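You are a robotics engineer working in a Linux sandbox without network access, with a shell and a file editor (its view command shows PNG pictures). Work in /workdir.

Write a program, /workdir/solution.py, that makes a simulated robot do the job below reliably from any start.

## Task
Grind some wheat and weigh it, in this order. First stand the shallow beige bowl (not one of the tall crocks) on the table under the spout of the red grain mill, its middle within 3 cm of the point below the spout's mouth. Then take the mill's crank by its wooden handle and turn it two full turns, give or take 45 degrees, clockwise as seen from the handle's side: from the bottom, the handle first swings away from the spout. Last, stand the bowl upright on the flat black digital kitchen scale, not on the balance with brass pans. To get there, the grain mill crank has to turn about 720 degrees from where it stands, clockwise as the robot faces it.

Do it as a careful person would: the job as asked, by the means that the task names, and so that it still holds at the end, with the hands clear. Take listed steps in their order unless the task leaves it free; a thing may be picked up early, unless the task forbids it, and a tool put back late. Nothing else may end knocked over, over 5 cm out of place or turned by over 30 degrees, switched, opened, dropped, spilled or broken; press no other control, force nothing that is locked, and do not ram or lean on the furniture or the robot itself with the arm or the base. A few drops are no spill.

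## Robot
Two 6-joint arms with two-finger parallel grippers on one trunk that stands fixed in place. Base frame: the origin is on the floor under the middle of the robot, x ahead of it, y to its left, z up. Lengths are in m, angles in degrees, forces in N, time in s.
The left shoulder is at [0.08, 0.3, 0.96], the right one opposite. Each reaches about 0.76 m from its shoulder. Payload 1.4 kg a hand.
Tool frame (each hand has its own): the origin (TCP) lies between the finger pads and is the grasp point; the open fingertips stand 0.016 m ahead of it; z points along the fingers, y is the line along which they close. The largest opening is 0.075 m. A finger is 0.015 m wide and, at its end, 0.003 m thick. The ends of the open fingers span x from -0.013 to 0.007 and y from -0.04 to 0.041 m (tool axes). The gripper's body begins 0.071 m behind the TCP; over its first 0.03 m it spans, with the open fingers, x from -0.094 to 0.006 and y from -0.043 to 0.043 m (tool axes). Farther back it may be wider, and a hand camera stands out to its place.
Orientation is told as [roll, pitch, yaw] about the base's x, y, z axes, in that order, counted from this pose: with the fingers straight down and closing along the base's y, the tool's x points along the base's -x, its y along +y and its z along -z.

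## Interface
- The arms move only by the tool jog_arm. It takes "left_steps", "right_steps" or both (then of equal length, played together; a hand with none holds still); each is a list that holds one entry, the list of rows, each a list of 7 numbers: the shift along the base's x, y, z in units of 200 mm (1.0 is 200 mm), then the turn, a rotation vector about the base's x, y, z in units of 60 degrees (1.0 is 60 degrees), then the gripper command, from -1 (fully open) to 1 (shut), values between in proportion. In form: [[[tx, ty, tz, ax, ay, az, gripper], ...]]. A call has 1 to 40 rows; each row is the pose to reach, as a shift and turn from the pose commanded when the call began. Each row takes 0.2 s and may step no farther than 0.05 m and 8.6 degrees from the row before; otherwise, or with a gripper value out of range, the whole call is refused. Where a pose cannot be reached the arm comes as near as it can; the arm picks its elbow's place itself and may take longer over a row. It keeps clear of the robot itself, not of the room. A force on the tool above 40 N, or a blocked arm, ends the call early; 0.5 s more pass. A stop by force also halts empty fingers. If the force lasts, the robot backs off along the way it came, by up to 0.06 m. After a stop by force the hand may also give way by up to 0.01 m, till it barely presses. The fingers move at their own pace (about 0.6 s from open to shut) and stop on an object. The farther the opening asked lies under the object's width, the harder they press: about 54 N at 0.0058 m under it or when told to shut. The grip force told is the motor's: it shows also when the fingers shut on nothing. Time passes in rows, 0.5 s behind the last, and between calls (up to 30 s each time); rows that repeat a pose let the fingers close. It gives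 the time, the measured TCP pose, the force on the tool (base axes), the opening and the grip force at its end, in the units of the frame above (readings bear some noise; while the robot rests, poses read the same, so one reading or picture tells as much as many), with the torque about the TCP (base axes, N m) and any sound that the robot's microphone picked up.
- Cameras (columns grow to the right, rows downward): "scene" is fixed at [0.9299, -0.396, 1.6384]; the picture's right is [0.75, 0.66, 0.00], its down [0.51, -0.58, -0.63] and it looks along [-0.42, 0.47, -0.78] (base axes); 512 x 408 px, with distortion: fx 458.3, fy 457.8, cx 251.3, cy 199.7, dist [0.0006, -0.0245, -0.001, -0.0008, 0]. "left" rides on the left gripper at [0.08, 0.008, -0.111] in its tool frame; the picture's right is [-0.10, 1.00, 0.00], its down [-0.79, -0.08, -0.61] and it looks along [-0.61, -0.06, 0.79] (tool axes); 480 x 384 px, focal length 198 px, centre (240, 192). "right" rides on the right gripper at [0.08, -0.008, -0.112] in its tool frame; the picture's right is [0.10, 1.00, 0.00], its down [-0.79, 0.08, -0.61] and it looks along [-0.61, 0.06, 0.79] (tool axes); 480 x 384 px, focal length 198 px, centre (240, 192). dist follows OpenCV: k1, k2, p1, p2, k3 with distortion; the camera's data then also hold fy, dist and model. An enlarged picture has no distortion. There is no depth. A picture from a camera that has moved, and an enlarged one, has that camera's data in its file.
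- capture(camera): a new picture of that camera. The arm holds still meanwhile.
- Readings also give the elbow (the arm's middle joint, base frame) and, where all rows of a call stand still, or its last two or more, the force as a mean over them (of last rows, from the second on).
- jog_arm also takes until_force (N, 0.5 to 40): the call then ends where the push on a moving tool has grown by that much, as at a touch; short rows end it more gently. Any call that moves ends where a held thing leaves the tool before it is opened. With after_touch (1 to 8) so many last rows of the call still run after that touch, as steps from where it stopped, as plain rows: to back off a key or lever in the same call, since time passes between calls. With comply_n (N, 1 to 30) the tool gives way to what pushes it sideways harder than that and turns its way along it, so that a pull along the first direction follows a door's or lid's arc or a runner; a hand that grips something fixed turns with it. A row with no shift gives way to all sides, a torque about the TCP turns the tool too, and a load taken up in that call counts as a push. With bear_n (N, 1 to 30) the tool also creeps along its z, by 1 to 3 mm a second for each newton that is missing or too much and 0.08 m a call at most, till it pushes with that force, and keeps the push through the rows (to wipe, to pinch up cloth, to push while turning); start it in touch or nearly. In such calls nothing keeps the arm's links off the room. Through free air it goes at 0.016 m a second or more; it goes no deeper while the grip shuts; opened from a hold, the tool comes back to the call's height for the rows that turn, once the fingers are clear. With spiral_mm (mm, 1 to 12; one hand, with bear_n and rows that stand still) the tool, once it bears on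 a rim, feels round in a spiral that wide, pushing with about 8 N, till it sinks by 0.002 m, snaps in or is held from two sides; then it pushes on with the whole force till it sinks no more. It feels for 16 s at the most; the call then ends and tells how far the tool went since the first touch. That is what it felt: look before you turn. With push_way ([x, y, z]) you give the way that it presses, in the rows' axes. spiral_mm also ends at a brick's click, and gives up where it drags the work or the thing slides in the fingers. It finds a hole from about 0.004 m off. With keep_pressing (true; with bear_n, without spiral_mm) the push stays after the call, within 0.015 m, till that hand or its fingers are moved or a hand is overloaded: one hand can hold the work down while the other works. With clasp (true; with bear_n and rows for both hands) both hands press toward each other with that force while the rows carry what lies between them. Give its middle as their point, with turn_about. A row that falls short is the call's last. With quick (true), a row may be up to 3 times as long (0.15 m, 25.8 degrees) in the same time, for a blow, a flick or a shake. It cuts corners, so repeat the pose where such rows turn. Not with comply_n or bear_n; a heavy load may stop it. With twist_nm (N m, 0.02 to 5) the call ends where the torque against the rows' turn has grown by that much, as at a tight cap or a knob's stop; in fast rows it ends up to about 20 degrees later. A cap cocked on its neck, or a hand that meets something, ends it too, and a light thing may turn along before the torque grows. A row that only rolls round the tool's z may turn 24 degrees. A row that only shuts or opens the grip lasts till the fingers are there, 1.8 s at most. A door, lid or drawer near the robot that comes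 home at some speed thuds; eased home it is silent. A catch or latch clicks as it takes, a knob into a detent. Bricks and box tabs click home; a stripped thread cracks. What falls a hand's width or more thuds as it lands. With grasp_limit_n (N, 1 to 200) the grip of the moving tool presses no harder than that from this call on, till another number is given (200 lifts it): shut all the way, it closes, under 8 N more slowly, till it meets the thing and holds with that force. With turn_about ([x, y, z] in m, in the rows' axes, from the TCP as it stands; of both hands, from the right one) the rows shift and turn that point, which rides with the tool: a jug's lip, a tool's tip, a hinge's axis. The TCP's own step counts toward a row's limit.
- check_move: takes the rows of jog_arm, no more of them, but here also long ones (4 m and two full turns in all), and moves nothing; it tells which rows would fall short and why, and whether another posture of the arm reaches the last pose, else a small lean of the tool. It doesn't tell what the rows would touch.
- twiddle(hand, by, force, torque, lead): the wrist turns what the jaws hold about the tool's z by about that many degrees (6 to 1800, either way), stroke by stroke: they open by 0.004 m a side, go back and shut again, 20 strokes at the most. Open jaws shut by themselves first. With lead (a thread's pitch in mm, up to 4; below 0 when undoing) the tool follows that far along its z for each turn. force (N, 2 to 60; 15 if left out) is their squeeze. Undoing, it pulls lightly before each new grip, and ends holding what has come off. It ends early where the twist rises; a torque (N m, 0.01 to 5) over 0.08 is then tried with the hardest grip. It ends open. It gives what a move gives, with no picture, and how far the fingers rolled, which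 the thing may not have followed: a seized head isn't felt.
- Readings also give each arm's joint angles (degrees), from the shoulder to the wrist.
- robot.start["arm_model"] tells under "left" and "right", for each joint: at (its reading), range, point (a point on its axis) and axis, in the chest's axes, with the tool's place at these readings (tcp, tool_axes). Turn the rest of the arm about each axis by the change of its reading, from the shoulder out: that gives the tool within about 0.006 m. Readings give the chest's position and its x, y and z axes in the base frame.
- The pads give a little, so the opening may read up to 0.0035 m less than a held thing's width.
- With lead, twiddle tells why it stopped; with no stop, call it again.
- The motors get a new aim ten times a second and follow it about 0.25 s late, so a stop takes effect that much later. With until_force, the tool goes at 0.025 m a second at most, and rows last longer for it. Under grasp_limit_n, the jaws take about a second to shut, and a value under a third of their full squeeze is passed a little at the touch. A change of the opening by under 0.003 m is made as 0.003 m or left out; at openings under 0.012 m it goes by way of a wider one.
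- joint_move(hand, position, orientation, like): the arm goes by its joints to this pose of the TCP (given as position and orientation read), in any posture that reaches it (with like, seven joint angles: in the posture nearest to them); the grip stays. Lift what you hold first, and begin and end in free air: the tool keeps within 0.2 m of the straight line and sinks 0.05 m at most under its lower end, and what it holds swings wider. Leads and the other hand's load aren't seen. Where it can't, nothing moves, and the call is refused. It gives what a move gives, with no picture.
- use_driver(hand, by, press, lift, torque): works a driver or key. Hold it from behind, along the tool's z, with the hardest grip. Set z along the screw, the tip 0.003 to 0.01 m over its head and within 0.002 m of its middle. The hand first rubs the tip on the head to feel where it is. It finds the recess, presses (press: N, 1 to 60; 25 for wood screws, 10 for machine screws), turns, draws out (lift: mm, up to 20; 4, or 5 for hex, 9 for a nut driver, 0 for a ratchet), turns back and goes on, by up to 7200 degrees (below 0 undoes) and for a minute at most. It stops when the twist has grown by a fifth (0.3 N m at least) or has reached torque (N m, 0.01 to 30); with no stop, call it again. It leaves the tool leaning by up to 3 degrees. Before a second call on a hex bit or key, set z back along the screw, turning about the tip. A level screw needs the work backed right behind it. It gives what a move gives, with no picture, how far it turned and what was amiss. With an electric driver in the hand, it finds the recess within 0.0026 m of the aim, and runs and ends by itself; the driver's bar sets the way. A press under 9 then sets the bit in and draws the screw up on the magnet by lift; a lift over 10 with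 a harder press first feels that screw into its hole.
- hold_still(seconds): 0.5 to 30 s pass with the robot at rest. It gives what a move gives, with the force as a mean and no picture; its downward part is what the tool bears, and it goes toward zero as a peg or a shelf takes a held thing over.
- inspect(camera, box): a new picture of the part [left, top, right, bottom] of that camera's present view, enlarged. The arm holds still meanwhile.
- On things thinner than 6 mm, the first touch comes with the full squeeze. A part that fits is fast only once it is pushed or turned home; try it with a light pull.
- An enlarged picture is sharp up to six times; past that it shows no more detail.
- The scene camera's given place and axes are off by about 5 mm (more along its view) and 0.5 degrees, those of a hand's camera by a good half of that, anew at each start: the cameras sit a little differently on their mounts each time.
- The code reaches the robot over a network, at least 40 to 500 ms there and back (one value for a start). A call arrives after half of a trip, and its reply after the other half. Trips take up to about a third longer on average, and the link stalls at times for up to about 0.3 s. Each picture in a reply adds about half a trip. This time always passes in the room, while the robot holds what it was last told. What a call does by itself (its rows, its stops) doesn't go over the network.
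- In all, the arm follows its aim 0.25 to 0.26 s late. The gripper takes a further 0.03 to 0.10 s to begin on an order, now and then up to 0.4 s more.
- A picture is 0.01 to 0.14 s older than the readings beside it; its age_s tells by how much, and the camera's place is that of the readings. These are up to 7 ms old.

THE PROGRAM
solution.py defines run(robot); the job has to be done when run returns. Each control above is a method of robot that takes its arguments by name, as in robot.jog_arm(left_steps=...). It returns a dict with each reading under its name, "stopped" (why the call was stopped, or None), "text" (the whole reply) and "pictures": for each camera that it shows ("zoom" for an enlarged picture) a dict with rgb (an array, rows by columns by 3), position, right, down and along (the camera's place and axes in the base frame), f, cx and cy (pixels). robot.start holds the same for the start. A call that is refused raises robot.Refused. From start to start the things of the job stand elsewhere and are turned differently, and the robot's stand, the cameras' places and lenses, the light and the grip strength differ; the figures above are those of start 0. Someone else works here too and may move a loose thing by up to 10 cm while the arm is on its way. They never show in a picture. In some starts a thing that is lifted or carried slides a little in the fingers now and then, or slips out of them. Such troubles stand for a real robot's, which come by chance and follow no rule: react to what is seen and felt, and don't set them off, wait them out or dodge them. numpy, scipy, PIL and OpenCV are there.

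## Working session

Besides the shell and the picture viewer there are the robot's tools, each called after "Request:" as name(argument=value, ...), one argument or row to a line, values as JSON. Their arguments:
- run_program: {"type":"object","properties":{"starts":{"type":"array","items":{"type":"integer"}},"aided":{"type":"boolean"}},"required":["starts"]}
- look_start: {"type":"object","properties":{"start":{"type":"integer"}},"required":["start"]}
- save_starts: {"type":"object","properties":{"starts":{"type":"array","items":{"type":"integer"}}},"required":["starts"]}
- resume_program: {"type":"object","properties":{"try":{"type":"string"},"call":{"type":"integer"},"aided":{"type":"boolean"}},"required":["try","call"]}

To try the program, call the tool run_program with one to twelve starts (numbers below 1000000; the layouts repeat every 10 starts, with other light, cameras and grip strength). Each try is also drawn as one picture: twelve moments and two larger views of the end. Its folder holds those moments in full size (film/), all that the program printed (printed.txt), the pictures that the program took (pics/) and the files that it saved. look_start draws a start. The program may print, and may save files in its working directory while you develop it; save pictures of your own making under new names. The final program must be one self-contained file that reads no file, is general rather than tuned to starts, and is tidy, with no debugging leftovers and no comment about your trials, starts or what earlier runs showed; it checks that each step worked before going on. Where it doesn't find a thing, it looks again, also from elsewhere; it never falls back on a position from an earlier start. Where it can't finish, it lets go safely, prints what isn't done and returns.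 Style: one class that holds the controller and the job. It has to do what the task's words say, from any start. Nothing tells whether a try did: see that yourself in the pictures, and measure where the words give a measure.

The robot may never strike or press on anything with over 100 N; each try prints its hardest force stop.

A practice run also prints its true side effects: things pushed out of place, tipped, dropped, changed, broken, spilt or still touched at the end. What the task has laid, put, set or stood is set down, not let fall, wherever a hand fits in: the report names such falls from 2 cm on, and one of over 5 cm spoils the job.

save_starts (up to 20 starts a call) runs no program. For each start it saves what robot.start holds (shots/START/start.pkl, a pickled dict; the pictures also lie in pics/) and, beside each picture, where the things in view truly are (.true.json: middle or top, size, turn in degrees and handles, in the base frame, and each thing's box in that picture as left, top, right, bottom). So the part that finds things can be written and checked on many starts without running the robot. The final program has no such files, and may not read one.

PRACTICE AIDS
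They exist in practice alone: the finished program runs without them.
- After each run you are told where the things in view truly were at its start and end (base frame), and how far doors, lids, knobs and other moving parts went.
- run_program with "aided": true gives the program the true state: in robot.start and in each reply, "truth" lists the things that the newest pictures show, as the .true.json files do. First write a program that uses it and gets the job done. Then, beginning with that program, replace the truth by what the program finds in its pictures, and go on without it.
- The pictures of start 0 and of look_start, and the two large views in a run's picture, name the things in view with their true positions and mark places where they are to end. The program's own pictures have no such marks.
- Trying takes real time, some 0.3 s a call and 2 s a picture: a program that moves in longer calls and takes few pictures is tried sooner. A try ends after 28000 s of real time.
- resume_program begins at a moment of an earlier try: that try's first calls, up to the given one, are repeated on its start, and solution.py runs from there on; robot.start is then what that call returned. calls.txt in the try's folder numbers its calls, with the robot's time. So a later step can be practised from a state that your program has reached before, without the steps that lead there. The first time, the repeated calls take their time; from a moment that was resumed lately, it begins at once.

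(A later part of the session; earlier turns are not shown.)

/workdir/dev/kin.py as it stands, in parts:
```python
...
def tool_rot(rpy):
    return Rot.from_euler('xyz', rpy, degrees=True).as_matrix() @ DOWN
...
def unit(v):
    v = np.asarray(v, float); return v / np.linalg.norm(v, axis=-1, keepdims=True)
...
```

Request:
run_program(
  starts=[0],
  aided=true,
)

```text
start 0: the program ran to its end; ended at 31 s after 33 calls; force stops 0; side effects: none; picture: runs/003_start0/film.png
truly, at the start (base frame, m): flour bowl middle [0.735, 0.114, 0.871], turned 109.0 degrees; grain mill catching spot top [0.71, 0.185, 0.84], turned -90.0 degrees; grain mill crank middle [0.524, 0.31, 0.952], turned to -0.0 degrees (shut 0.0, open 360.0); kitchen scale pan top [0.676, -0.12, 0.858], turned 90.0 degrees; kitchen scale middle [0.694, -0.12, 0.849], turned 90.0 degrees; left balance tray middle [0.82, -0.355, 0.958], turned to 0.0 degrees (shut -12.0, open 12.0); kitchen scale tare button middle [0.78, -0.065, 0.859], slid to -0.0 (shut 0.0, open 0.002)
truly, at the end (base frame, m): flour bowl middle [0.735, 0.114, 0.871], turned 109.0 degrees; grain mill catching spot top [0.71, 0.185, 0.84], turned -90.0 degrees; grain mill crank middle [0.524, 0.383, 0.992], turned to 56.9 degrees (shut 0.0, open 360.0); kitchen scale pan top [0.676, -0.12, 0.858], turned 90.0 degrees; kitchen scale middle [0.694, -0.12, 0.849], turned 90.0 degrees; kitchen scale tare button middle [0.78, -0.065, 0.859], slid to -0.0 (shut 0.0, open 0.002); left balance tray middle [0.82, -0.355, 0.958], turned to 0.0 degrees (shut -12.0, open 12.0)
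truly, parts that move: grain mill crank turns from 0 (shut) to 360 (open) degrees: -0 at the start, -0 to 56.9 on the way, 56.9 at the end; left balance tray turns from -12 (shut) to 12 (open) degrees: 0 at the start, 0 to 0 on the way, 0 at the end; kitchen scale tare button slides from 0 (shut) to 2 (open) mm: -0 at the start, -0 to -0 on the way, -0 at the end; utensil drawer slides from 0 (shut) to 319 (open) mm: 0 at the start, 0 to 0 on the way, 0 at the end
width', 'right_finger_force', 'right_joint angles', 'right_elbow', 'right hand out of reach, approached as far as the arm can', "right joints allow a turn about the tool's z of", 'chest position', 'chest axes', 'truth', 'pictures']
(array([ 24.24613671,  22.51554134,  87.95136096, -14.40436135,
        67.50708836, -48.08423439]), np.float64(0.10437504458977381))
move t 5.6 None P [0.5945, -0.0226, 1.1198] O [-80.2, -43.8, 128.9] F [-6.0, -3.5, -2.7] M [0.03, 0.09, 0.0] w 0.075 0.0 []
move t 6.4 None P [0.5984, -0.0186, 1.1193] O [-82.0, -43.8, 131.5] F [-6.6, -2.3, -1.7] M [-0.05, 0.04, 0.0] w 0.075 0.0 []
(array([ 17.2995371 ,  28.81824531,  78.48687975, -10.87436626,
        60.60159714,  41.07570018]), np.float64(0.08011167533656327))
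move t 10.0 None P [0.6004, -0.017, 1.1235] O [82.3, -45.8, -38.4] F [-0.4, -0.3, -1.0] M [-0.06, -0.09, -0.06] w 0.075 0.0 []
move t 10.8 None P [0.6009, -0.021, 1.1226] O [82.2, -45.7, -38.0] F [-2.5, 0.4, 0.0] M [0.02, 0.0, 0.01] w 0.075 0.1 []
grip t 12.3 None P [0.6005, -0.0212, 1.1227] O [82.3, -45.5, -37.7] F [-3.4, -0.6, -0.4] M [0.01, -0.03, -0.02] w 0.0 41.6 []
grip t 13.8 None P [0.6005, -0.0212, 1.1227] O [82.3, -45.5, -37.8] F [-1.0, -0.1, 0.7] M [-0.03, -0.01, 0.01] w 0.0749 0.1 []
move t 16.1 None P [0.4396, 0.3095, 0.9852] O [0.5, -54.5, -0.5] F [5.2, -0.7, 2.8] M [0.08, 0.09, 0.03] w 0.075 0.1 []
move t 16.9 None P [0.4388, 0.3105, 0.9711] O [0.1, -55.8, -0.2] F [0.6, -0.6, 1.7] M [0.04, 0.08, 0.01] w 0.075 0.1 []
move t 18.8 None P [0.5008, 0.3108, 0.914] O [-0.7, -54.4, 0.6] F [-6.5, 0.2, 0.0] M [-0.02, 0.18, -0.07] w 0.075 0.1 []
move t 19.6 None P [0.5075, 0.3095, 0.9217] O [0.2, -55.4, -0.1] F [-7.4, 0.7, -0.4] M [-0.02, -0.05, -0.02] w 0.075 0.1 []
grip t 23.3 None P [0.5076, 0.3094, 0.9219] O [0.1, -55.4, -0.1] F [-3.5, 1.2, 0.0] M [-0.1, -0.12, -0.12] w 0.0249 21.9 []
turn t 25.4 None P [0.507, 0.374, 0.9433] O [-4.6, -53.8, 1.2] F [-1.0, -4.9, -3.4] M [0.14, -0.05, 0.22] w 0.0245 24.2 []
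[29.9] [0.505  0.3949 0.9551]
turn t 28.4 stopped in row 6 (left hand): the held thing left the tool; the commanded pose is now the measured one P [0.5093, 0.4275, 1.0349] O [-0.8, -54.3, 0.7] F [0.8, 0.0, 0.0] M [-0.03, -0.02, 0.01] w 0.0 41.9 []
[56.9] [0.505 0.43  1.04 ]
grip t 29.8 None P [0.5093, 0.4277, 1.0349] O [-0.8, -54.3, 0.7] F [-0.5, -1.4, 0.6] M [-0.01, -0.03, 0.02] w 0.075 0.1 []
move t 31.1 None P [0.447, 0.4278, 1.081] O [-0.6, -54.5, 0.8] F [2.6, -1.2, -1.0] M [0.05, -0.09, 0.09] w 0.075 0.1 []
```

```bash
cd /workdir; head -c 2500 runs/003_start0/printed.txt; cat > dev/mont.py <<'EOF'
import pickle,sys,numpy as np,cv2
def mont(ims,path,cols=3,w=512,h=410):
    ims=[cv2.resize(np.ascontiguousarray(i),(w,h),interpolation=cv2.INTER_AREA) if i.shape[:2]!=(h,w) else i for i in ims]
    while len(ims)%cols: ims.append(ims[0]*0)
    cv2.imwrite(path,np.vstack([np.hstack(ims[i:i+cols]) for i in range(0,len(ims),cols)])[:,:,::-1])
if __name__=='__main__':
    L=pickle.load(open(sys.argv[1]+'/log.pkl','rb'))
    P=[(t,c,p) for t,r in L for c,p in r.get('pictures',{}).items()]
    print([(i,t,c) for i,(t,c,p) in enumerate(P)])
    idx=eval(sys.argv[2]) if len(sys.argv)>2 else range(len(P))
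    mont([P[i][2]['rgb'] for i in idx],'/workdir/pics/mont.png',int(sys.argv[3]) if len(sys.argv)>3 else 3)
EOF
python3 dev/mont.py runs/003_start0 'range(8,17)'
```

```text
move t 1.6 None P [0.4018, -0.301, 1.0119] O [0.3, -1.9, 0.0] F [6.2, -0.4, 3.7] M [-0.03, 0.06, 0.01] w 0.075 0.1 []
t: 1.6
left_position: [0.306, 0.2979, 0.8852]
left_orientation: [-0.5, -0.1, -0.5]
left_contact_force: [-0.8, -0.6, 0.1]
left_moment: [0.0, 0.02, -0.03]
left_grip_width: 0.075
left_finger_force: 0.0
left_joint angles: [0.2, 7.9, 0.0, 118.2, 53.8, 89.5, -0.3]
left_elbow: [0.1161, 0.3, 1.222]
right_position: [0.4018, -0.301, 1.0119]
right_orientation: [0.3, -1.9, 0.0]
right_contact_force: [6.2, -0.4, 3.7]
right_moment: [-0.03, 0.06, 0.01]
right_grip_width: 0.075
right_finger_force: 0.1
right_joint angles: [-0.3, 25.1, 0.0, 66.2, 86.8, 89.7, -0.3]
right_elbow: [0.1919, -0.3008, 1.1989]
right hand out of reach, approached as far as the arm can: row 5 (row 5: joint 4 at its end (1 is at the shoulder); short by 0.022 m and 0.0 degrees)
right joints allow a turn about the tool's z of: [120.0, -120.0]
chest position: [0.0001, -0.0002, 0.96]
chest axes: [[1.0, 0.0, 0.0], [0.0, 1.0, 0.0], [0.0, 0.0, 1.0]]
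['stopped', 'text', 't', 'left_position', 'left_orientation', 'left_contact_force', 'left_moment', 'left_grip_width', 'left_finger_force', 'left_joint angles', 'left_elbow', 'right_position', 'right_orientation', 'right_contact_force', 'right_moment', 'right_grip_width', 'right_finger_force', 'right_joint angles', 'right_elbow', 'right hand out of reach, approached as far as the arm can', "right joints allow a turn about the tool's z of", 'chest position', 'chest axes', 'truth', 'pictures']
(array([ 24.24613671,  22.51554134,  87.95136096, -14.40436135,
        67.50708836, -48.08423439]), np.float64(0.10437504458977381))
move t 5.6 None P [0.5945, -0.0226, 1.1198] O [-80.2, -43.8, 128.9] F [-6.0, -3.5, -2.7] M [0.03, 0.09, 0.0] w 0.075 0.0 []
move t 6.4 None P [0.5984, -0.0186, 1.1193] O [-82.0, -43.8, 131.5] F [-6.6, -2.3, -1.7] M [-0.05, 0.04, 0.0] w 0.075 0.0 []
(array([ 17.2995371 ,  28.81824531,  78.48687975, -10.87436626,
        60.60159714,  41.07570018]), np.float64(0.08011167533656327))
move t 10.0 None P [0.6004, -0.017, 1.1235] O [82.3, -45.8, -38.4] F [-0.4, -0.3, -1.0] M [-0.06, -0.09, -0.06] w 0.075 0.0 []
move t 10.8 None P [0.6009, -0.021, 1.1226] O [82.2, -45.7, -38.0] F [-2.5, 0.4, 0.0] M [0.02, 0.0, 0.01] w 0.075 0.1 []
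grip t 12.3 None P [0.6005, -0.0212, 1.1227] O [82.3, -45.5, -37.7] F [-3.4, -0.6, -0.4] M [0.01, -0.03, -0.02] w 0.0 41.6 []
grip t 13.8 None P [0.6005, -0.0212, 1.1227] O [82.3, -45.5, -37.8] F [-1.0, -0.1, 0.7[(0, 'side', 'zoom'), (1, 'side', 'zoom'), (2, 'side', 'zoom'), (3, 'top', 'zoom'), (4, 'top', 'zoom'), (5, 'shut', 'zoom'), (6, 'shutcam', 'right'), (7, 'top', 'zoom'), (8, 'cap', 'left'), (9, 'cap', 'left'), (10, 'zoom', 'zoom'), (11, 'cap', 'left'), (12, 'zoom', 'zoom'), (13, 'cap', 'left'), (14, 'cap', 'left'), (15, 'zoom', 'zoom'), (16, 'cap', 'scene')]
```

View /workdir/pics/mont.png

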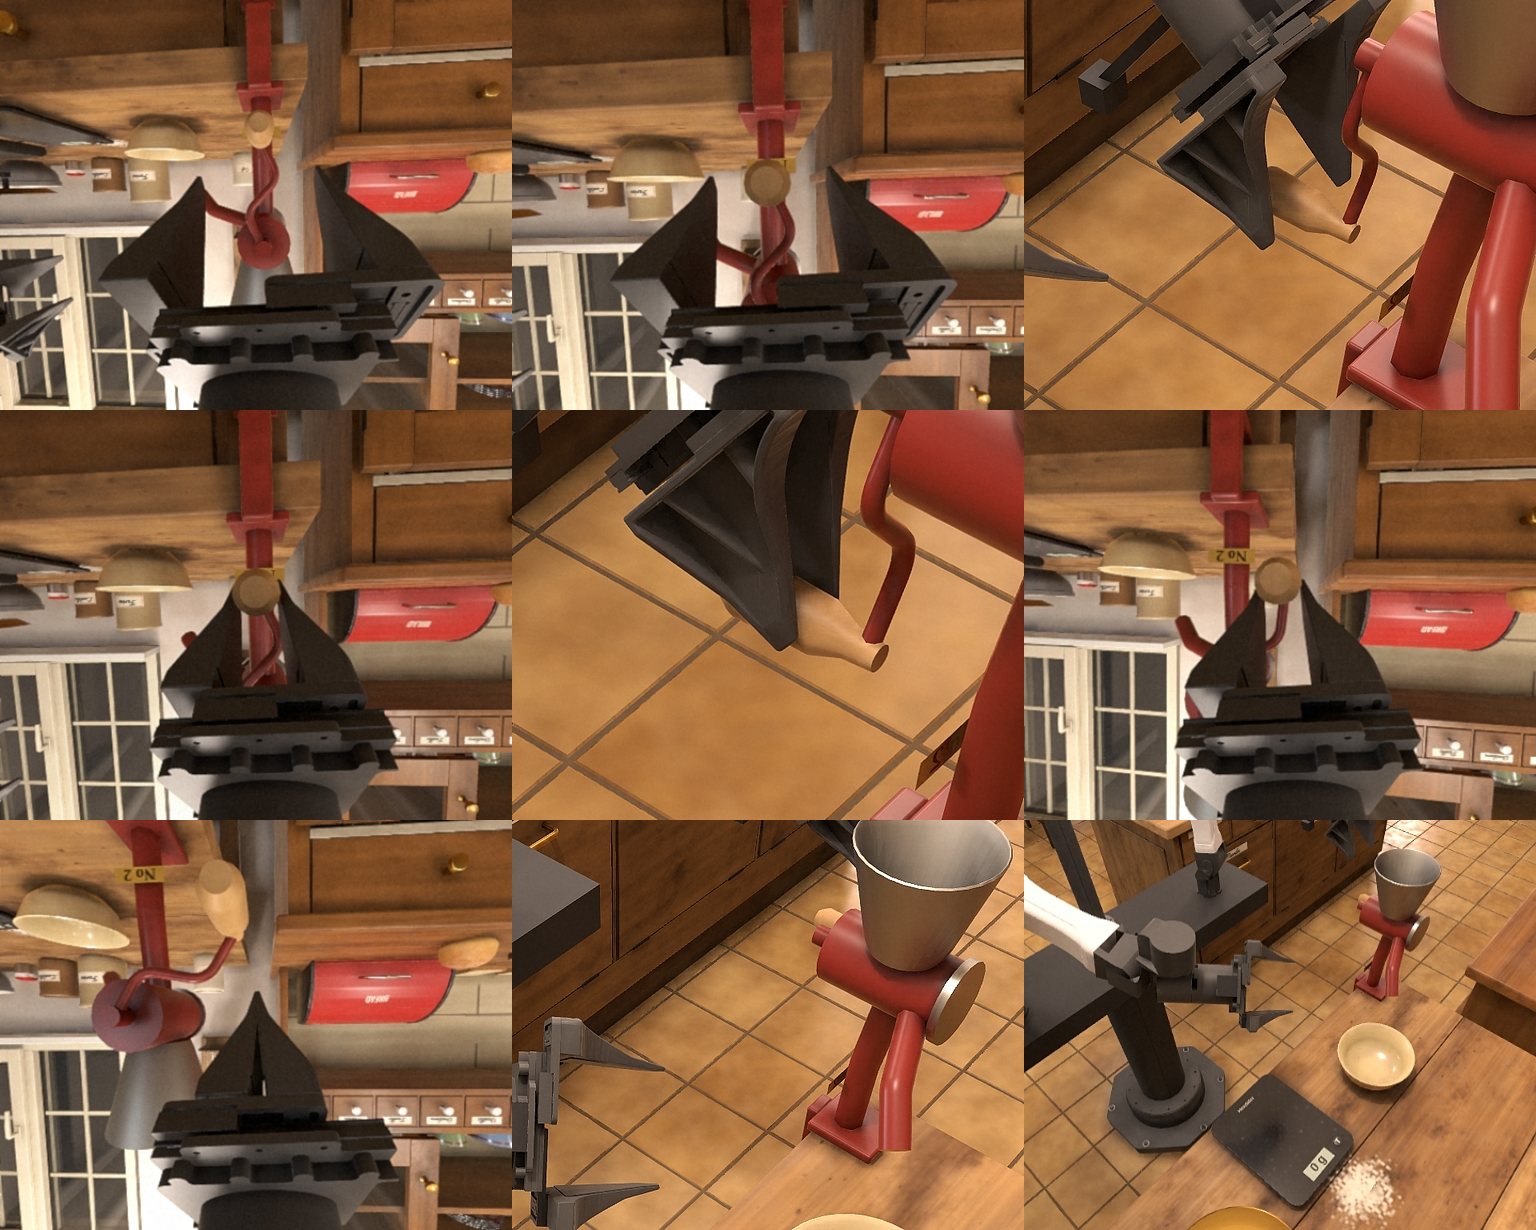

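```bash
cd /workdir/dev; cat > view.py <<'EOF'
import pickle,numpy as np,cv2
from kin import *
from mont import mont
def proj(p,X):
    d=np.asarray(X,float)-p['position']; z=d@p['along']; x=(d@p['right'])/z; y=(d@p['down'])/z
    if 'dist' in p:
        k1,k2,p1,p2,k3=p['dist']; r=x*x+y*y; g=1+r*(k1+r*(k2+r*k3)); x,y=x*g+2*p1*x*y+p2*(r+2*x*x),y*g+p1*(r+2*y*y)+2*p2*x*y
    return np.stack([p['cx']+p['f']*x,p['cy']+p.get('fy',p['f'])*y],-1)
def poly(im,uv,col,s=1,closed=False):
    cv2.polylines(im,[np.round(np.asarray(uv)*s*8).astype(np.int32)],closed,col,1,cv2.LINE_AA,3)
def pics(run):
    L=pickle.load(open(f'/workdir/runs/{run}/log.pkl','rb'))
    return [(t,c,p,r) for t,r in L for c,p in r.get('pictures',{}).items()]
EOF
python3 - <<'EOF'
from view import *
P=pics('003_start0')
ims=[]
for i in [0,1,3,5]:
    t,c,p,r=P[i]; st=r['state']; X=np.array(st['right_position']); R=tool_rot(st['right_orientation'])
    s=1.5; im=cv2.resize(np.clip((p['rgb']/255.)**0.6*255,0,255).astype(np.uint8),None,fx=s,fy=s,interpolation=cv2.INTER_CUBIC)
    ax=0 if t=='side' else 1
    def T(a,z):
        v=np.array([0 if ax==0 else -0.03,0,z]); v[ax]=a; return X+R@v
    for a in np.arange(-0.14,0.11,0.02):
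        uv=proj(p,[T(a,-0.26),T(a,0.02)]); poly(im,uv,(0,255,0) if abs(a)>1e-6 else (255,0,0),s); cv2.putText(im,'%d'%round(a*1000),tuple((uv[1]*s).astype(int)),0,0.4,(255,255,0))
    for z in np.arange(-0.26,0.021,0.02):
        uv=proj(p,[T(-0.14,z),T(0.1,z)]); poly(im,uv,(0,255,0) if abs(z)>1e-6 else (255,0,0),s); cv2.putText(im,'%d'%round(z*1000),tuple((proj(p,T(0.0,z))*s).astype(int)),0,0.35,(0,255,255))
    ims.append(im)
mont(ims,'../pics/mont.png',2,768,615)
a=[cv2.resize(P[i][2]['rgb'][y-35:y+35,x-35:x+35],None,fx=6,fy=6,interpolation=cv2.INTER_CUBIC) for i,x,y in [(9,240,170),(11,240,170),(13,238,158)]]
mont(a,'../pics/m2.png',3,420,420)
EOF
```

```text
(no output)
```

View /workdir/pics/mont.png

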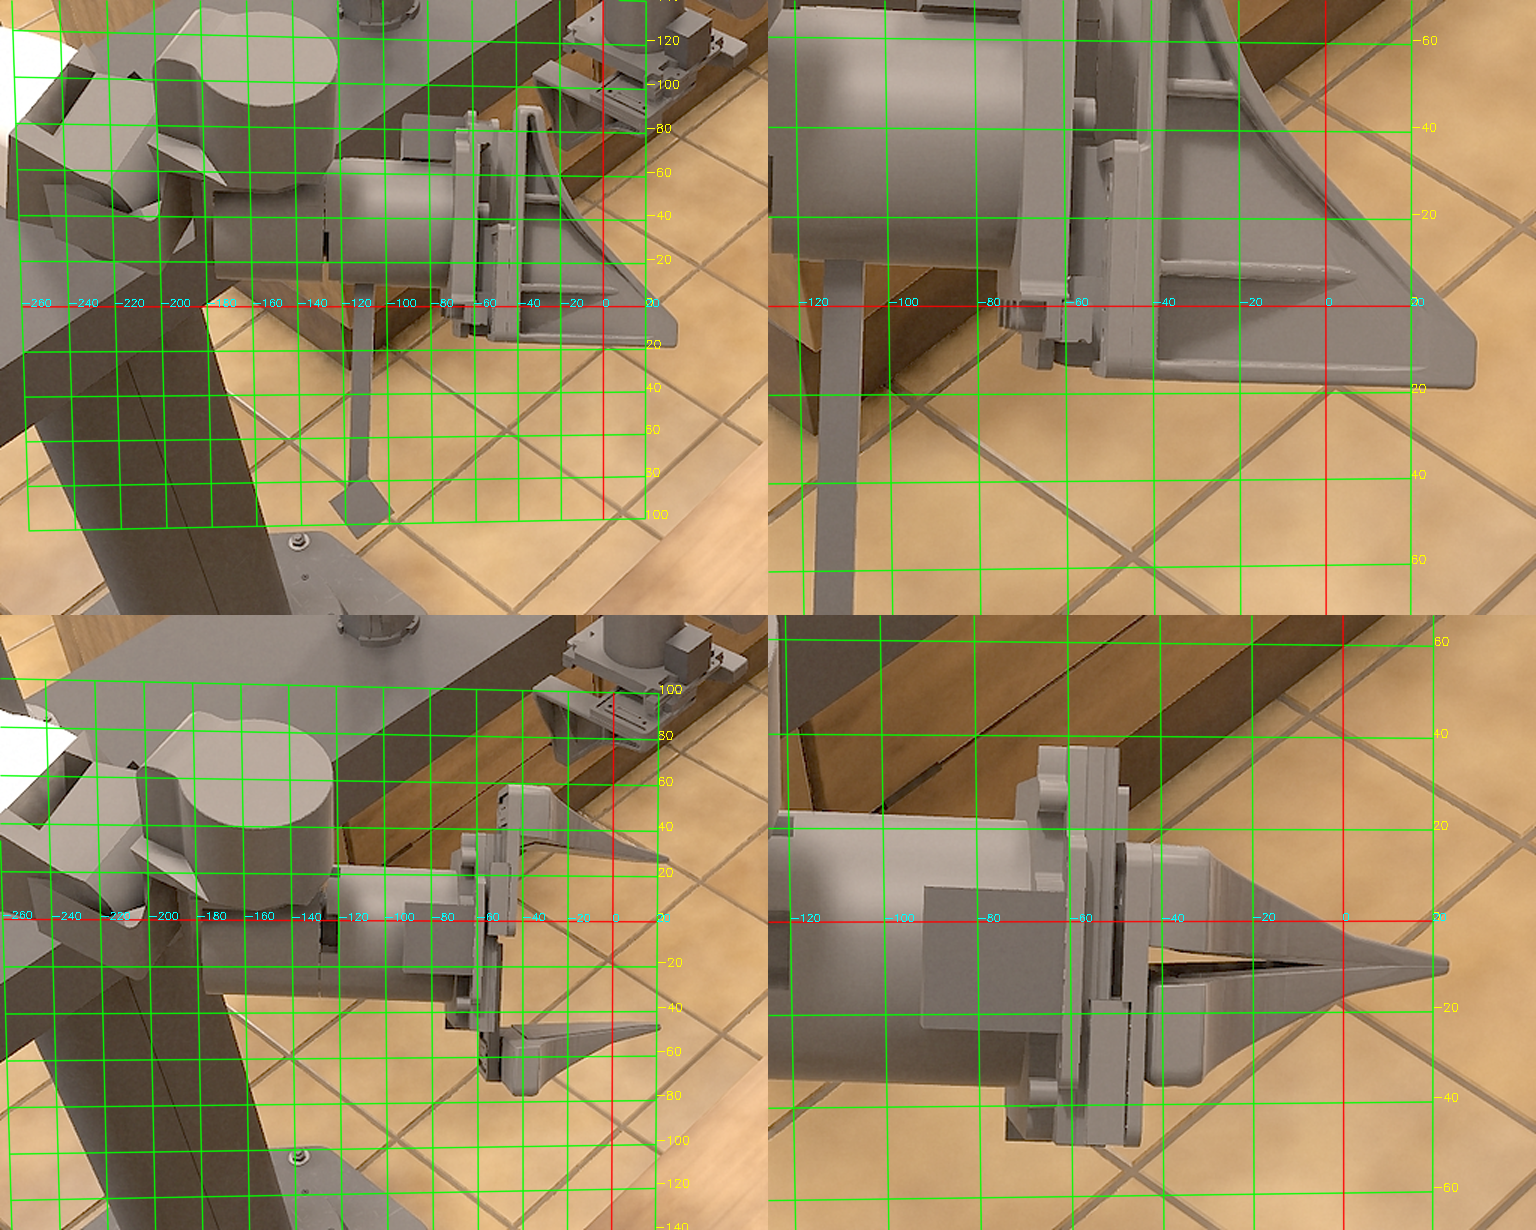

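View /workdir/pics/m2.png

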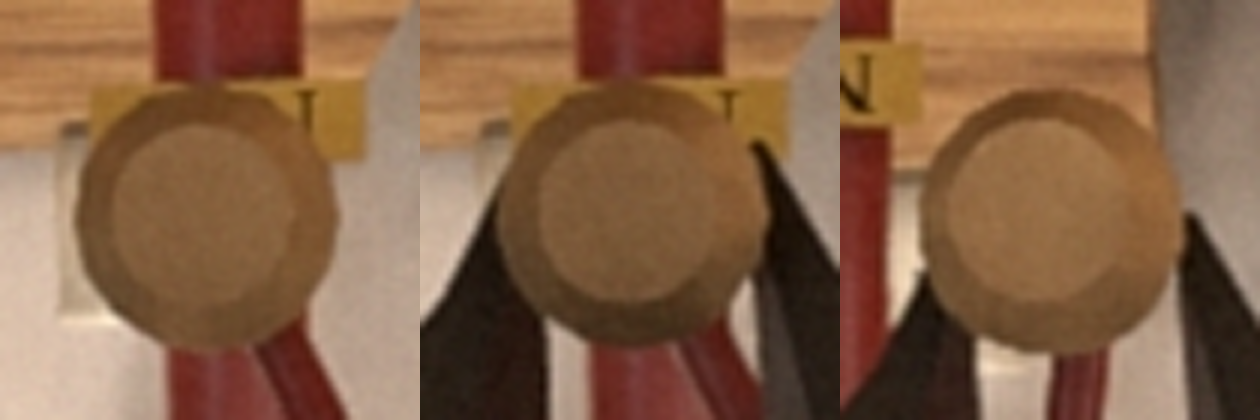

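```bash
cd /workdir/dev; cat > tri.py <<'EOF'
from view import *
from scipy.optimize import least_squares
S=[0,4,5,11,18,3]
O={s:pickle.load(open(f'../runs/002_start{s}/out.pkl','rb')) for s in S}
def millframe(o):
    c=[t for t in o['start']['truth'] if t['name']=='grain mill crank'][0]; a=unit(c['axis'])
    return np.array(c['pivot']), np.column_stack([a,np.cross([0,0,1],a),[0,0,1]])
off={0:(0,0),4:(512,0),5:(1024,0),11:(0,410),18:(512,410),3:(1024,410)}
obs={'hub':{0:(201,156),4:(843,183),5:(1207,150),18:(687,589)},
'hop':{0:(291,87),4:(782,114),5:(1283,67),11:(273,607),18:(766,467),3:(1305,500)},
'plate':{0:(314,212),4:(717,207),11:(218,719),3:(1319,626)},
'mouth':{0:(261,329),4:(666,165),5:(1339,296),11:(141,685),18:(872,679),3:(1231,732)},
'bend':{0:(264,272),4:(697,163),5:(1327,260),11:(178,679),18:(848,652),3:(1238,690)},
'root':{0:(273,222),5:(1310,194),18:(799,603),3:(1273,633)},
'base':{0:(226,306),4:(769,287),5:(1274,280),11:(270,786),18:(751,729)},
'hend':{0:(148,217),4:(872,236),5:(1165,221),11:(358,711),18:(639,692),3:(1197,588)},
'hin':{0:(196,243),4:(815,246),5:(1225,229),11:(314,732),18:(702,686),3:(1230,627)}}
names=list(obs)
def res(v):
    r=[]
    for i,n in enumerate(names):
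        for s,uv in obs[n].items():
            o,M=millframe(O[s]); k=S.index(s)
            r+=list(proj(O[s]['mill']['pictures']['zoom'],o+M@v[3*i:3*i+3]+v[27+3*k:30+3*k])-(np.array(uv)-off[s]))
    r+=list(v[27:]/0.008)+[v[1]*1e4,v[2]*1e4,v[22]*1e4,(v[23]+0.12)*1e4]
    return r
if __name__=='__main__':
    f=least_squares(res,np.zeros(45)); print(np.std(f.fun))
    for i,n in enumerate(names): print(n,f.x[3*i:3*i+3].round(4))
    print(f.x[27:].reshape(-1,3).round(4))
EOF
python3 tri.py
```

```text
1.7431214353755617
hub [-0.0241  0.      0.    ]
hop [0.0598 0.0005 0.1225]
plate [0.118  0.0013 0.0013]
mouth [ 0.1461 -0.1208 -0.0582]
bend [ 0.1203 -0.0921 -0.0329]
root [ 0.0906 -0.0303 -0.0118]
base [ 0.0454 -0.0008 -0.1904]
hend [-0.0828  0.     -0.12  ]
hin [-0.011  -0.0011 -0.1192]
[[ 0.0001  0.0165 -0.0041]
 [ 0.0024  0.0023 -0.0039]
 [ 0.0049 -0.0013  0.0086]
 [ 0.0013  0.0018 -0.0009]
 [-0.0028  0.0008  0.0097]
 [-0.0032  0.0011  0.0116]]
```

```bash
cd /workdir/dev; cat > millfit.py <<'EOF'
from tri import *
from scipy.ndimage import map_coordinates
D=dict(b0=0.0,b1=0.109,rb=0.034,p1=0.118,rp=0.039,h0=-0.024,rh=0.0095,hx=0.06,hz=0.1225,hr=0.06,hr0=0.028,
 s0x=0.087,s0y=-0.02,s0z=-0.008,s1x=0.1203,s1y=-0.0921,s1z=-0.033,s2x=0.146,s2y=-0.121,s2z=-0.058,rs=0.012,
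 c0x=0.045,c1x=0.045,c2x=0.058,rc=0.015,bx0=0.012,bx1=0.078,by=0.033,bz=-0.188,e0=-0.083,e1=-0.076,e2=-0.04,e3=-0.026,e4=-0.011,re=0.013,re1=0.0125,rn=0.006,re0=0.009)
def prims(d):
    class g: pass
    g.__dict__
    for k,v in d.items(): setattr(g,k,v)
    s0,s1,s2=(g.s0x,g.s0y,g.s0z),(g.s1x,g.s1y,g.s1z),(g.s2x,g.s2y,g.s2z); H=lambda x:(x,0,-0.12)
    return [((g.b0,0,0),(g.b1,0,0),g.rb,g.rb,1),((g.b1,0,0),(g.p1,0,0),g.rp,g.rp,3),((g.h0,0,0),(g.b0,0,0),g.rh,g.rh,1),
     ((g.hx,0,0.025),(g.hx,0,g.hz),g.hr0,g.hr,2),(s0,s1,g.rs,g.rs,0),(s1,s2,g.rs,g.rs,2),
     ((g.c0x,0,g.bz),(g.c1x,0,-0.12),g.rc,g.rc,0),((g.c1x,0,-0.12),(g.c2x,0,-0.025),g.rc,g.rc,0),
     (H(g.e0),H(g.e1),g.re0,g.re,1),(H(g.e1),H(g.e2),g.re,g.re1,0),(H(g.e2),H(g.e3),g.re1,g.rn,0),(H(g.e3),H(g.e4),g.rn,g.rn,2)]
def sdf(C,X):
    out=np.full(X.shape[:-1],9.)
    for a,b,r0,r1,_ in C:
        a=np.array(a);ax=np.array(b)-a;L=np.linalg.norm(ax);ax=ax/L;t=(X-a)@ax
        rad=np.linalg.norm(X-a-t[...,None]*ax,axis=-1)-(r0+(r1-r0)*np.clip(t/L,0,1)); e=np.maximum(-t,t-L)
        out=np.minimum(out,np.minimum(np.maximum(rad,e),0)+np.hypot(np.maximum(rad,0),np.maximum(e,0)))
    return out
def outline(d,eye,counts=None):
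    C=prims(d);P=[];T=[]
    for a,b,r0,r1,rings in C:
        a=np.array(a);b=np.array(b);L=np.linalg.norm(b-a);ax=(b-a)/L;e=eye-a;h=e@ax;u=e-h*ax;rho=np.linalg.norm(u);u/=rho;w=np.cross(ax,u)
        c=np.clip((r0+(r1-r0)*h/L)/rho,-1,1)
        for sg in(1,-1):
            n=c*u+sg*np.sqrt(1-c*c)*w;p,q=a+r0*n,b+r1*n
            t=np.linspace(0.1,0.9,10)[:,None];P.append(p+(q-p)*t);T.append(np.tile(unit(q-p),(10,1)))
        th=np.linspace(0,2*np.pi,32,endpoint=False)[:,None]
        for bit,o,r in((1,a,r0),(2,b,r1)):
            if rings&bit: P.append(o+r*(np.cos(th)*u+np.sin(th)*w));T.append(-np.sin(th)*u+np.cos(th)*w)
    cs=np.array([[d['bx0'],-d['by'],d['bz']],[d['bx1'],-d['by'],d['bz']],[d['bx1'],d['by'],d['bz']],[d['bx0'],d['by'],d['bz']]])
    for i in range(4):
        p,q=cs[i],cs[(i+1)%4];t=np.linspace(0.1,0.9,8)[:,None];P.append(p+(q-p)*t);T.append(np.tile(unit(q-p),(8,1)))
    return np.vstack(P),np.vstack(T)
def visible(d,P,eye):
    s=np.r_[0.0:0.02:0.003,0.02:0.3:0.006]
    return sdf(prims(d),P[:,None]+unit(eye-P)[:,None]*s[:,None]).min(1)>-0.0008
def feat(rgb,sig=1.0):
    l=np.log(cv2.GaussianBlur(rgb.astype(np.float32),(0,0),sig)+8)
    return np.dstack([0.4*l.mean(2),1.5*(l[...,0]-l[...,1]),l[...,1]-l[...,2]])
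def search(F,uv,n,rng):
    s=np.arange(-rng-1,rng+1.1,1.0);g=uv[:,None]+n[:,None]*s[:,None]
    pr=cv2.remap(F,g[...,0].astype(np.float32),g[...,1].astype(np.float32),cv2.INTER_LINEAR,borderMode=cv2.BORDER_REPLICATE)
    m=np.linalg.norm(pr[:,2:]-pr[:,:-2],axis=2);s=s[1:-1]
    k=np.clip((m*np.exp(-0.5*(s/(0.7*rng))**2)).argmax(1),1,len(s)-2);i=np.arange(len(uv))
    a,b,c=m[i,k-1],m[i,k],m[i,k+1]
    return s[k]+np.clip(0.5*(a-c)/np.minimum(a-2*b+c,-1e-6),-1,1),b
if __name__=='__main__':
    from tri import res
    f=least_squares(res,np.zeros(45)); cam0=f.x[27:].reshape(-1,3)
    keys=list(D);v0=np.r_[[D[k] for k in keys],np.c_[cam0,np.zeros((6,3))].ravel()];v=v0.copy();nk=len(keys)
    views=[(k,O[s][n]['pictures']['zoom'],millframe(O[s])) for k,s in enumerate(S) for n in('mill','crank')]
    Fs=[feat(p['rgb']) for _,p,_ in views]
    def pr(v,k,p,fr):
        d=dict(zip(keys,v));c=v[nk+6*k:nk+6*k+6];o=fr[0]+c[:3];M=Rot.from_rotvec(c[3:]).as_matrix()@fr[1]
        eye=(p['position']-o)@M;P,T=outline(d,eye);uv=proj(p,o+P@M.T);t=unit(proj(p,o+(P+1e-4*T)@M.T)-uv)
        return uv,t[:,::-1]*[1,-1],P,eye,d
    for rng in(8,6,4,3,3):
        data=[]
        for (k,p,fr),F in zip(views,Fs):
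            uv,n,P,eye,d=pr(v,k,p,fr);off_,m=search(F,uv,n,int(rng*p['f']/1000)+1)
            ok=visible(d,P,eye)&(uv>3).all(1)&(uv<[508,406]).all(1)&(m>0.05);data.append((ok,uv+n*off_[:,None],n))
        def r(v):
            out=[(v[:nk]-v0[:nk])/0.01,(v[nk:].reshape(-1,6)/[.008,.008,.008,.008,.008,.008]).ravel()]
            for (k,p,fr),(ok,tg,n) in zip(views,data): out.append(((pr(v,k,p,fr)[0]-tg)*n).sum(1)[ok]*0.7)
            return np.concatenate(out)
        f=least_squares(r,v,loss='cauchy',max_nfev=5,x_scale=0.001);v=f.x;print(rng,np.median(abs(f.fun)))
    print({k:round(float(x),4) for k,x in zip(keys,v)});print(v[nk:].reshape(-1,6).round(4))
    ims=[]
    for k,p,fr in views:
        uv,n,P,eye,d=pr(v,k,p,fr);im=p['rgb'].copy()
        for u in uv[visible(d,P,eye)]: cv2.circle(im,tuple(np.round(u*8).astype(int)),8,(0,255,255),-1,cv2.LINE_AA,3)
        ims.append(im)
    mont([ims[i] for i in(0,2,8,1,3,9)],'../pics/mont.png')
EOF
time python3 millfit.py
```

```text
8 0.7030808710089417
6 0.45699784462146853
4 0.4026220465359113
3 0.34803722700393036
3 0.3256730421279084
{'b0': -0.0021, 'b1': 0.1085, 'rb': 0.0324, 'p1': 0.1171, 'rp': 0.0371, 'h0': -0.0241, 'rh': 0.0085, 'hx': 0.0593, 'hz': 0.1244, 'hr': 0.0595, 'hr0': 0.0324, 's0x': 0.0881, 's0y': -0.0196, 's0z': -0.0087, 's1x': 0.12, 's1y': -0.0901, 's1z': -0.0302, 's2x': 0.1436, 's2y': -0.1188, 's2z': -0.0596, 'rs': 0.0119, 'c0x': 0.0449, 'c1x': 0.0467, 'c2x': 0.058, 'rc': 0.0138, 'bx0': 0.0152, 'bx1': 0.0886, 'by': 0.0313, 'bz': -0.192, 'e0': -0.0814, 'e1': -0.0732, 'e2': -0.0378, 'e3': -0.0186, 'e4': -0.0097, 're': 0.013, 're1': 0.012, 'rn': 0.0057, 're0': 0.0082}
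[[ 0.0066  0.0002  0.0079  0.0065  0.0021 -0.0022]
 [ 0.0052  0.0013  0.0007  0.0059  0.0049  0.0029]
 [ 0.003  -0.0034  0.0127  0.0076  0.0007 -0.0067]
 [ 0.0064  0.005   0.0071 -0.0078  0.0053  0.001 ]
 [-0.0049 -0.0033  0.0121  0.0159 -0.0083  0.0074]
 [-0.003  -0.0046  0.0178  0.0126  0.0067 -0.0009]]
real	0m22.660s
user	0m24.590s
sys	0m0.152s
```

View /workdir/pics/mont.png

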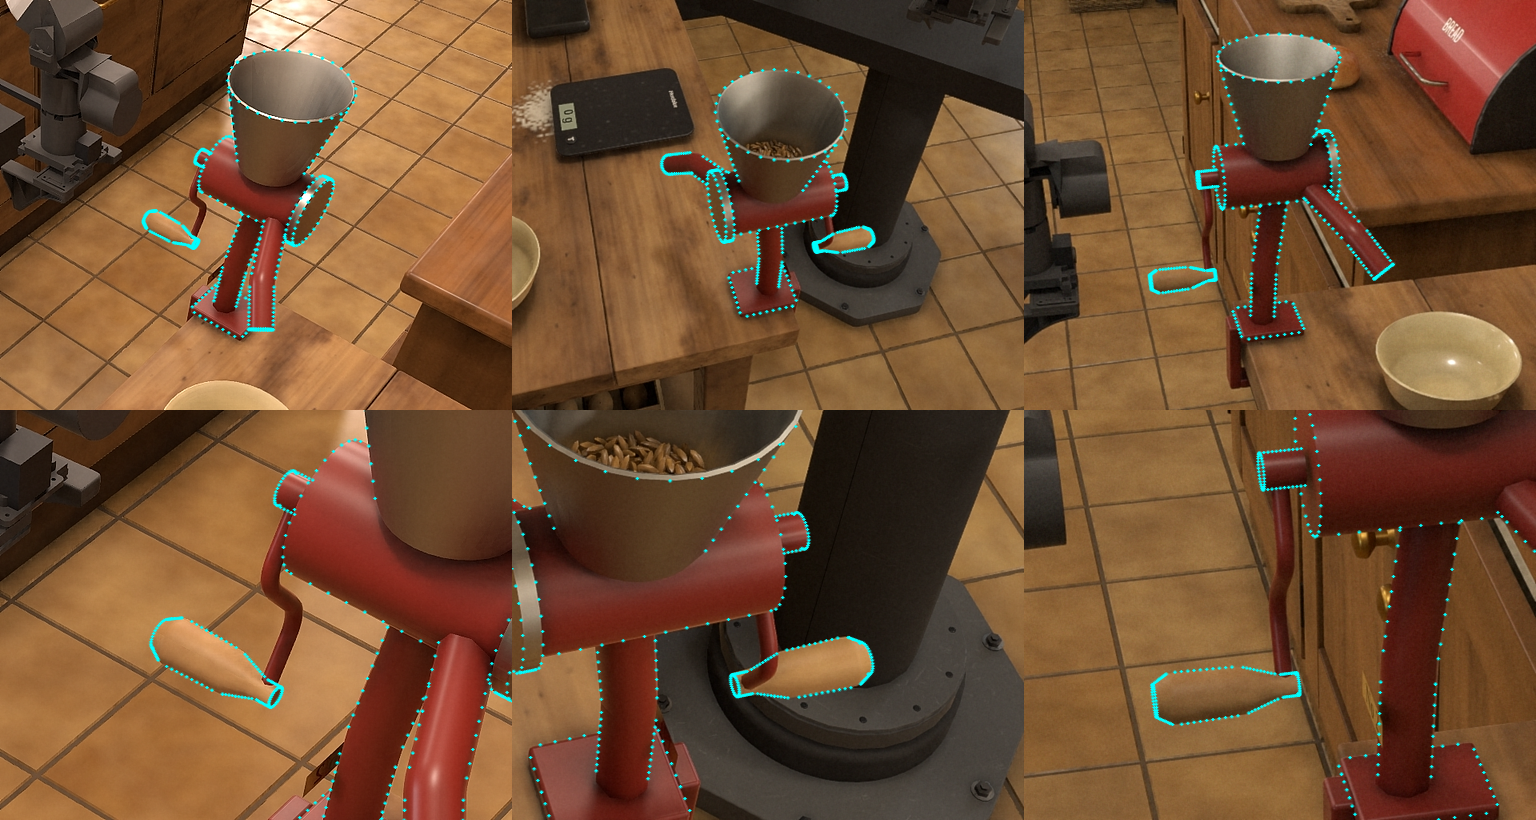

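```bash
cd /workdir/dev; cat > t1.py <<'EOF'
from millfit import *
D.update({'b0': -0.0021, 'b1': 0.1085, 'rb': 0.0324, 'p1': 0.1171, 'rp': 0.0371, 'h0': -0.0241, 'rh': 0.0085, 'hx': 0.0593, 'hz': 0.1244, 'hr': 0.0595, 'hr0': 0.0324, 's0x': 0.0881, 's0y': -0.0196, 's0z': -0.0087, 's1x': 0.12, 's1y': -0.0901, 's1z': -0.0302, 's2x': 0.1436, 's2y': -0.1188, 's2z': -0.0596, 'rs': 0.0119, 'c0x': 0.0449, 'c1x': 0.0467, 'c2x': 0.058, 'rc': 0.0138, 'bx0': 0.0152, 'bx1': 0.0886, 'by': 0.0313, 'bz': -0.192, 'e0': -0.0814, 'e1': -0.0732, 'e2': -0.0378, 'e3': -0.0186, 'e4': -0.0097, 're': 0.013, 're1': 0.012, 'rn': 0.0057, 're0': 0.0082})
P=pics('003_start0');ims=[]
for i in(8,9,14):
    p=P[i][2];o=np.array([0.558,0.31,1.04]);Q,T=outline(D,p['position']-o);im=cv2.resize(p['rgb'],None,fx=1,fy=1)
    th=np.linspace(0,6.28,40);B=np.c_[0.735+0.075*np.cos(th),0.114+0.075*np.sin(th),0.901+0*th]
    for u in proj(p,np.vstack([Q+o,B])): cv2.circle(im,tuple(np.round(u*8).astype(int)),5,(0,255,255),-1,cv2.LINE_AA,3)
    ims.append(im)
mont(ims,'../pics/mont.png')
def back(p,uv,z):
    d=p['along']+p['right']*(uv[0]-p['cx'])/p['f']+p['down']*(uv[1]-p['cy'])/p['f'];return (p['position']+d*(z-p['position'][2])/d[2]).round(3)
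for s,pts in((0,[(243,63),(205,43),(72,106),(186,70)]),(3,[(140,22),(72,10)]),(5,[(199,312)]),(9,[(249,98),(412,128)]),(15,[(203,335)]),(17,[(90,250),(1,228)])):
    p=pickle.load(open(f'../shots/{s}/start.pkl','rb'))['pictures']['scene'];print(s,[back(p,u,0.893) for u in pts])
EOF
python3 t1.py
```

```text
0 [array([0.193, 0.404, 0.893]), array([0.045, 0.404, 0.893]), array([-0.006, -0.015,  0.893]), array([0.099, 0.278, 0.893])]
3 [array([0.18 , 0.404, 0.893]), array([-0.01 ,  0.409,  0.893])]
5 [array([ 0.265, -0.487,  0.893])]
9 [array([ 0.157, -0.455,  0.893]), array([0.011, 0.01 , 0.893])]
15 [array([ 0.156, -0.463,  0.893])]
17 [array([ 0.182, -0.419,  0.893]), array([-0.026, -0.423,  0.893])]
```

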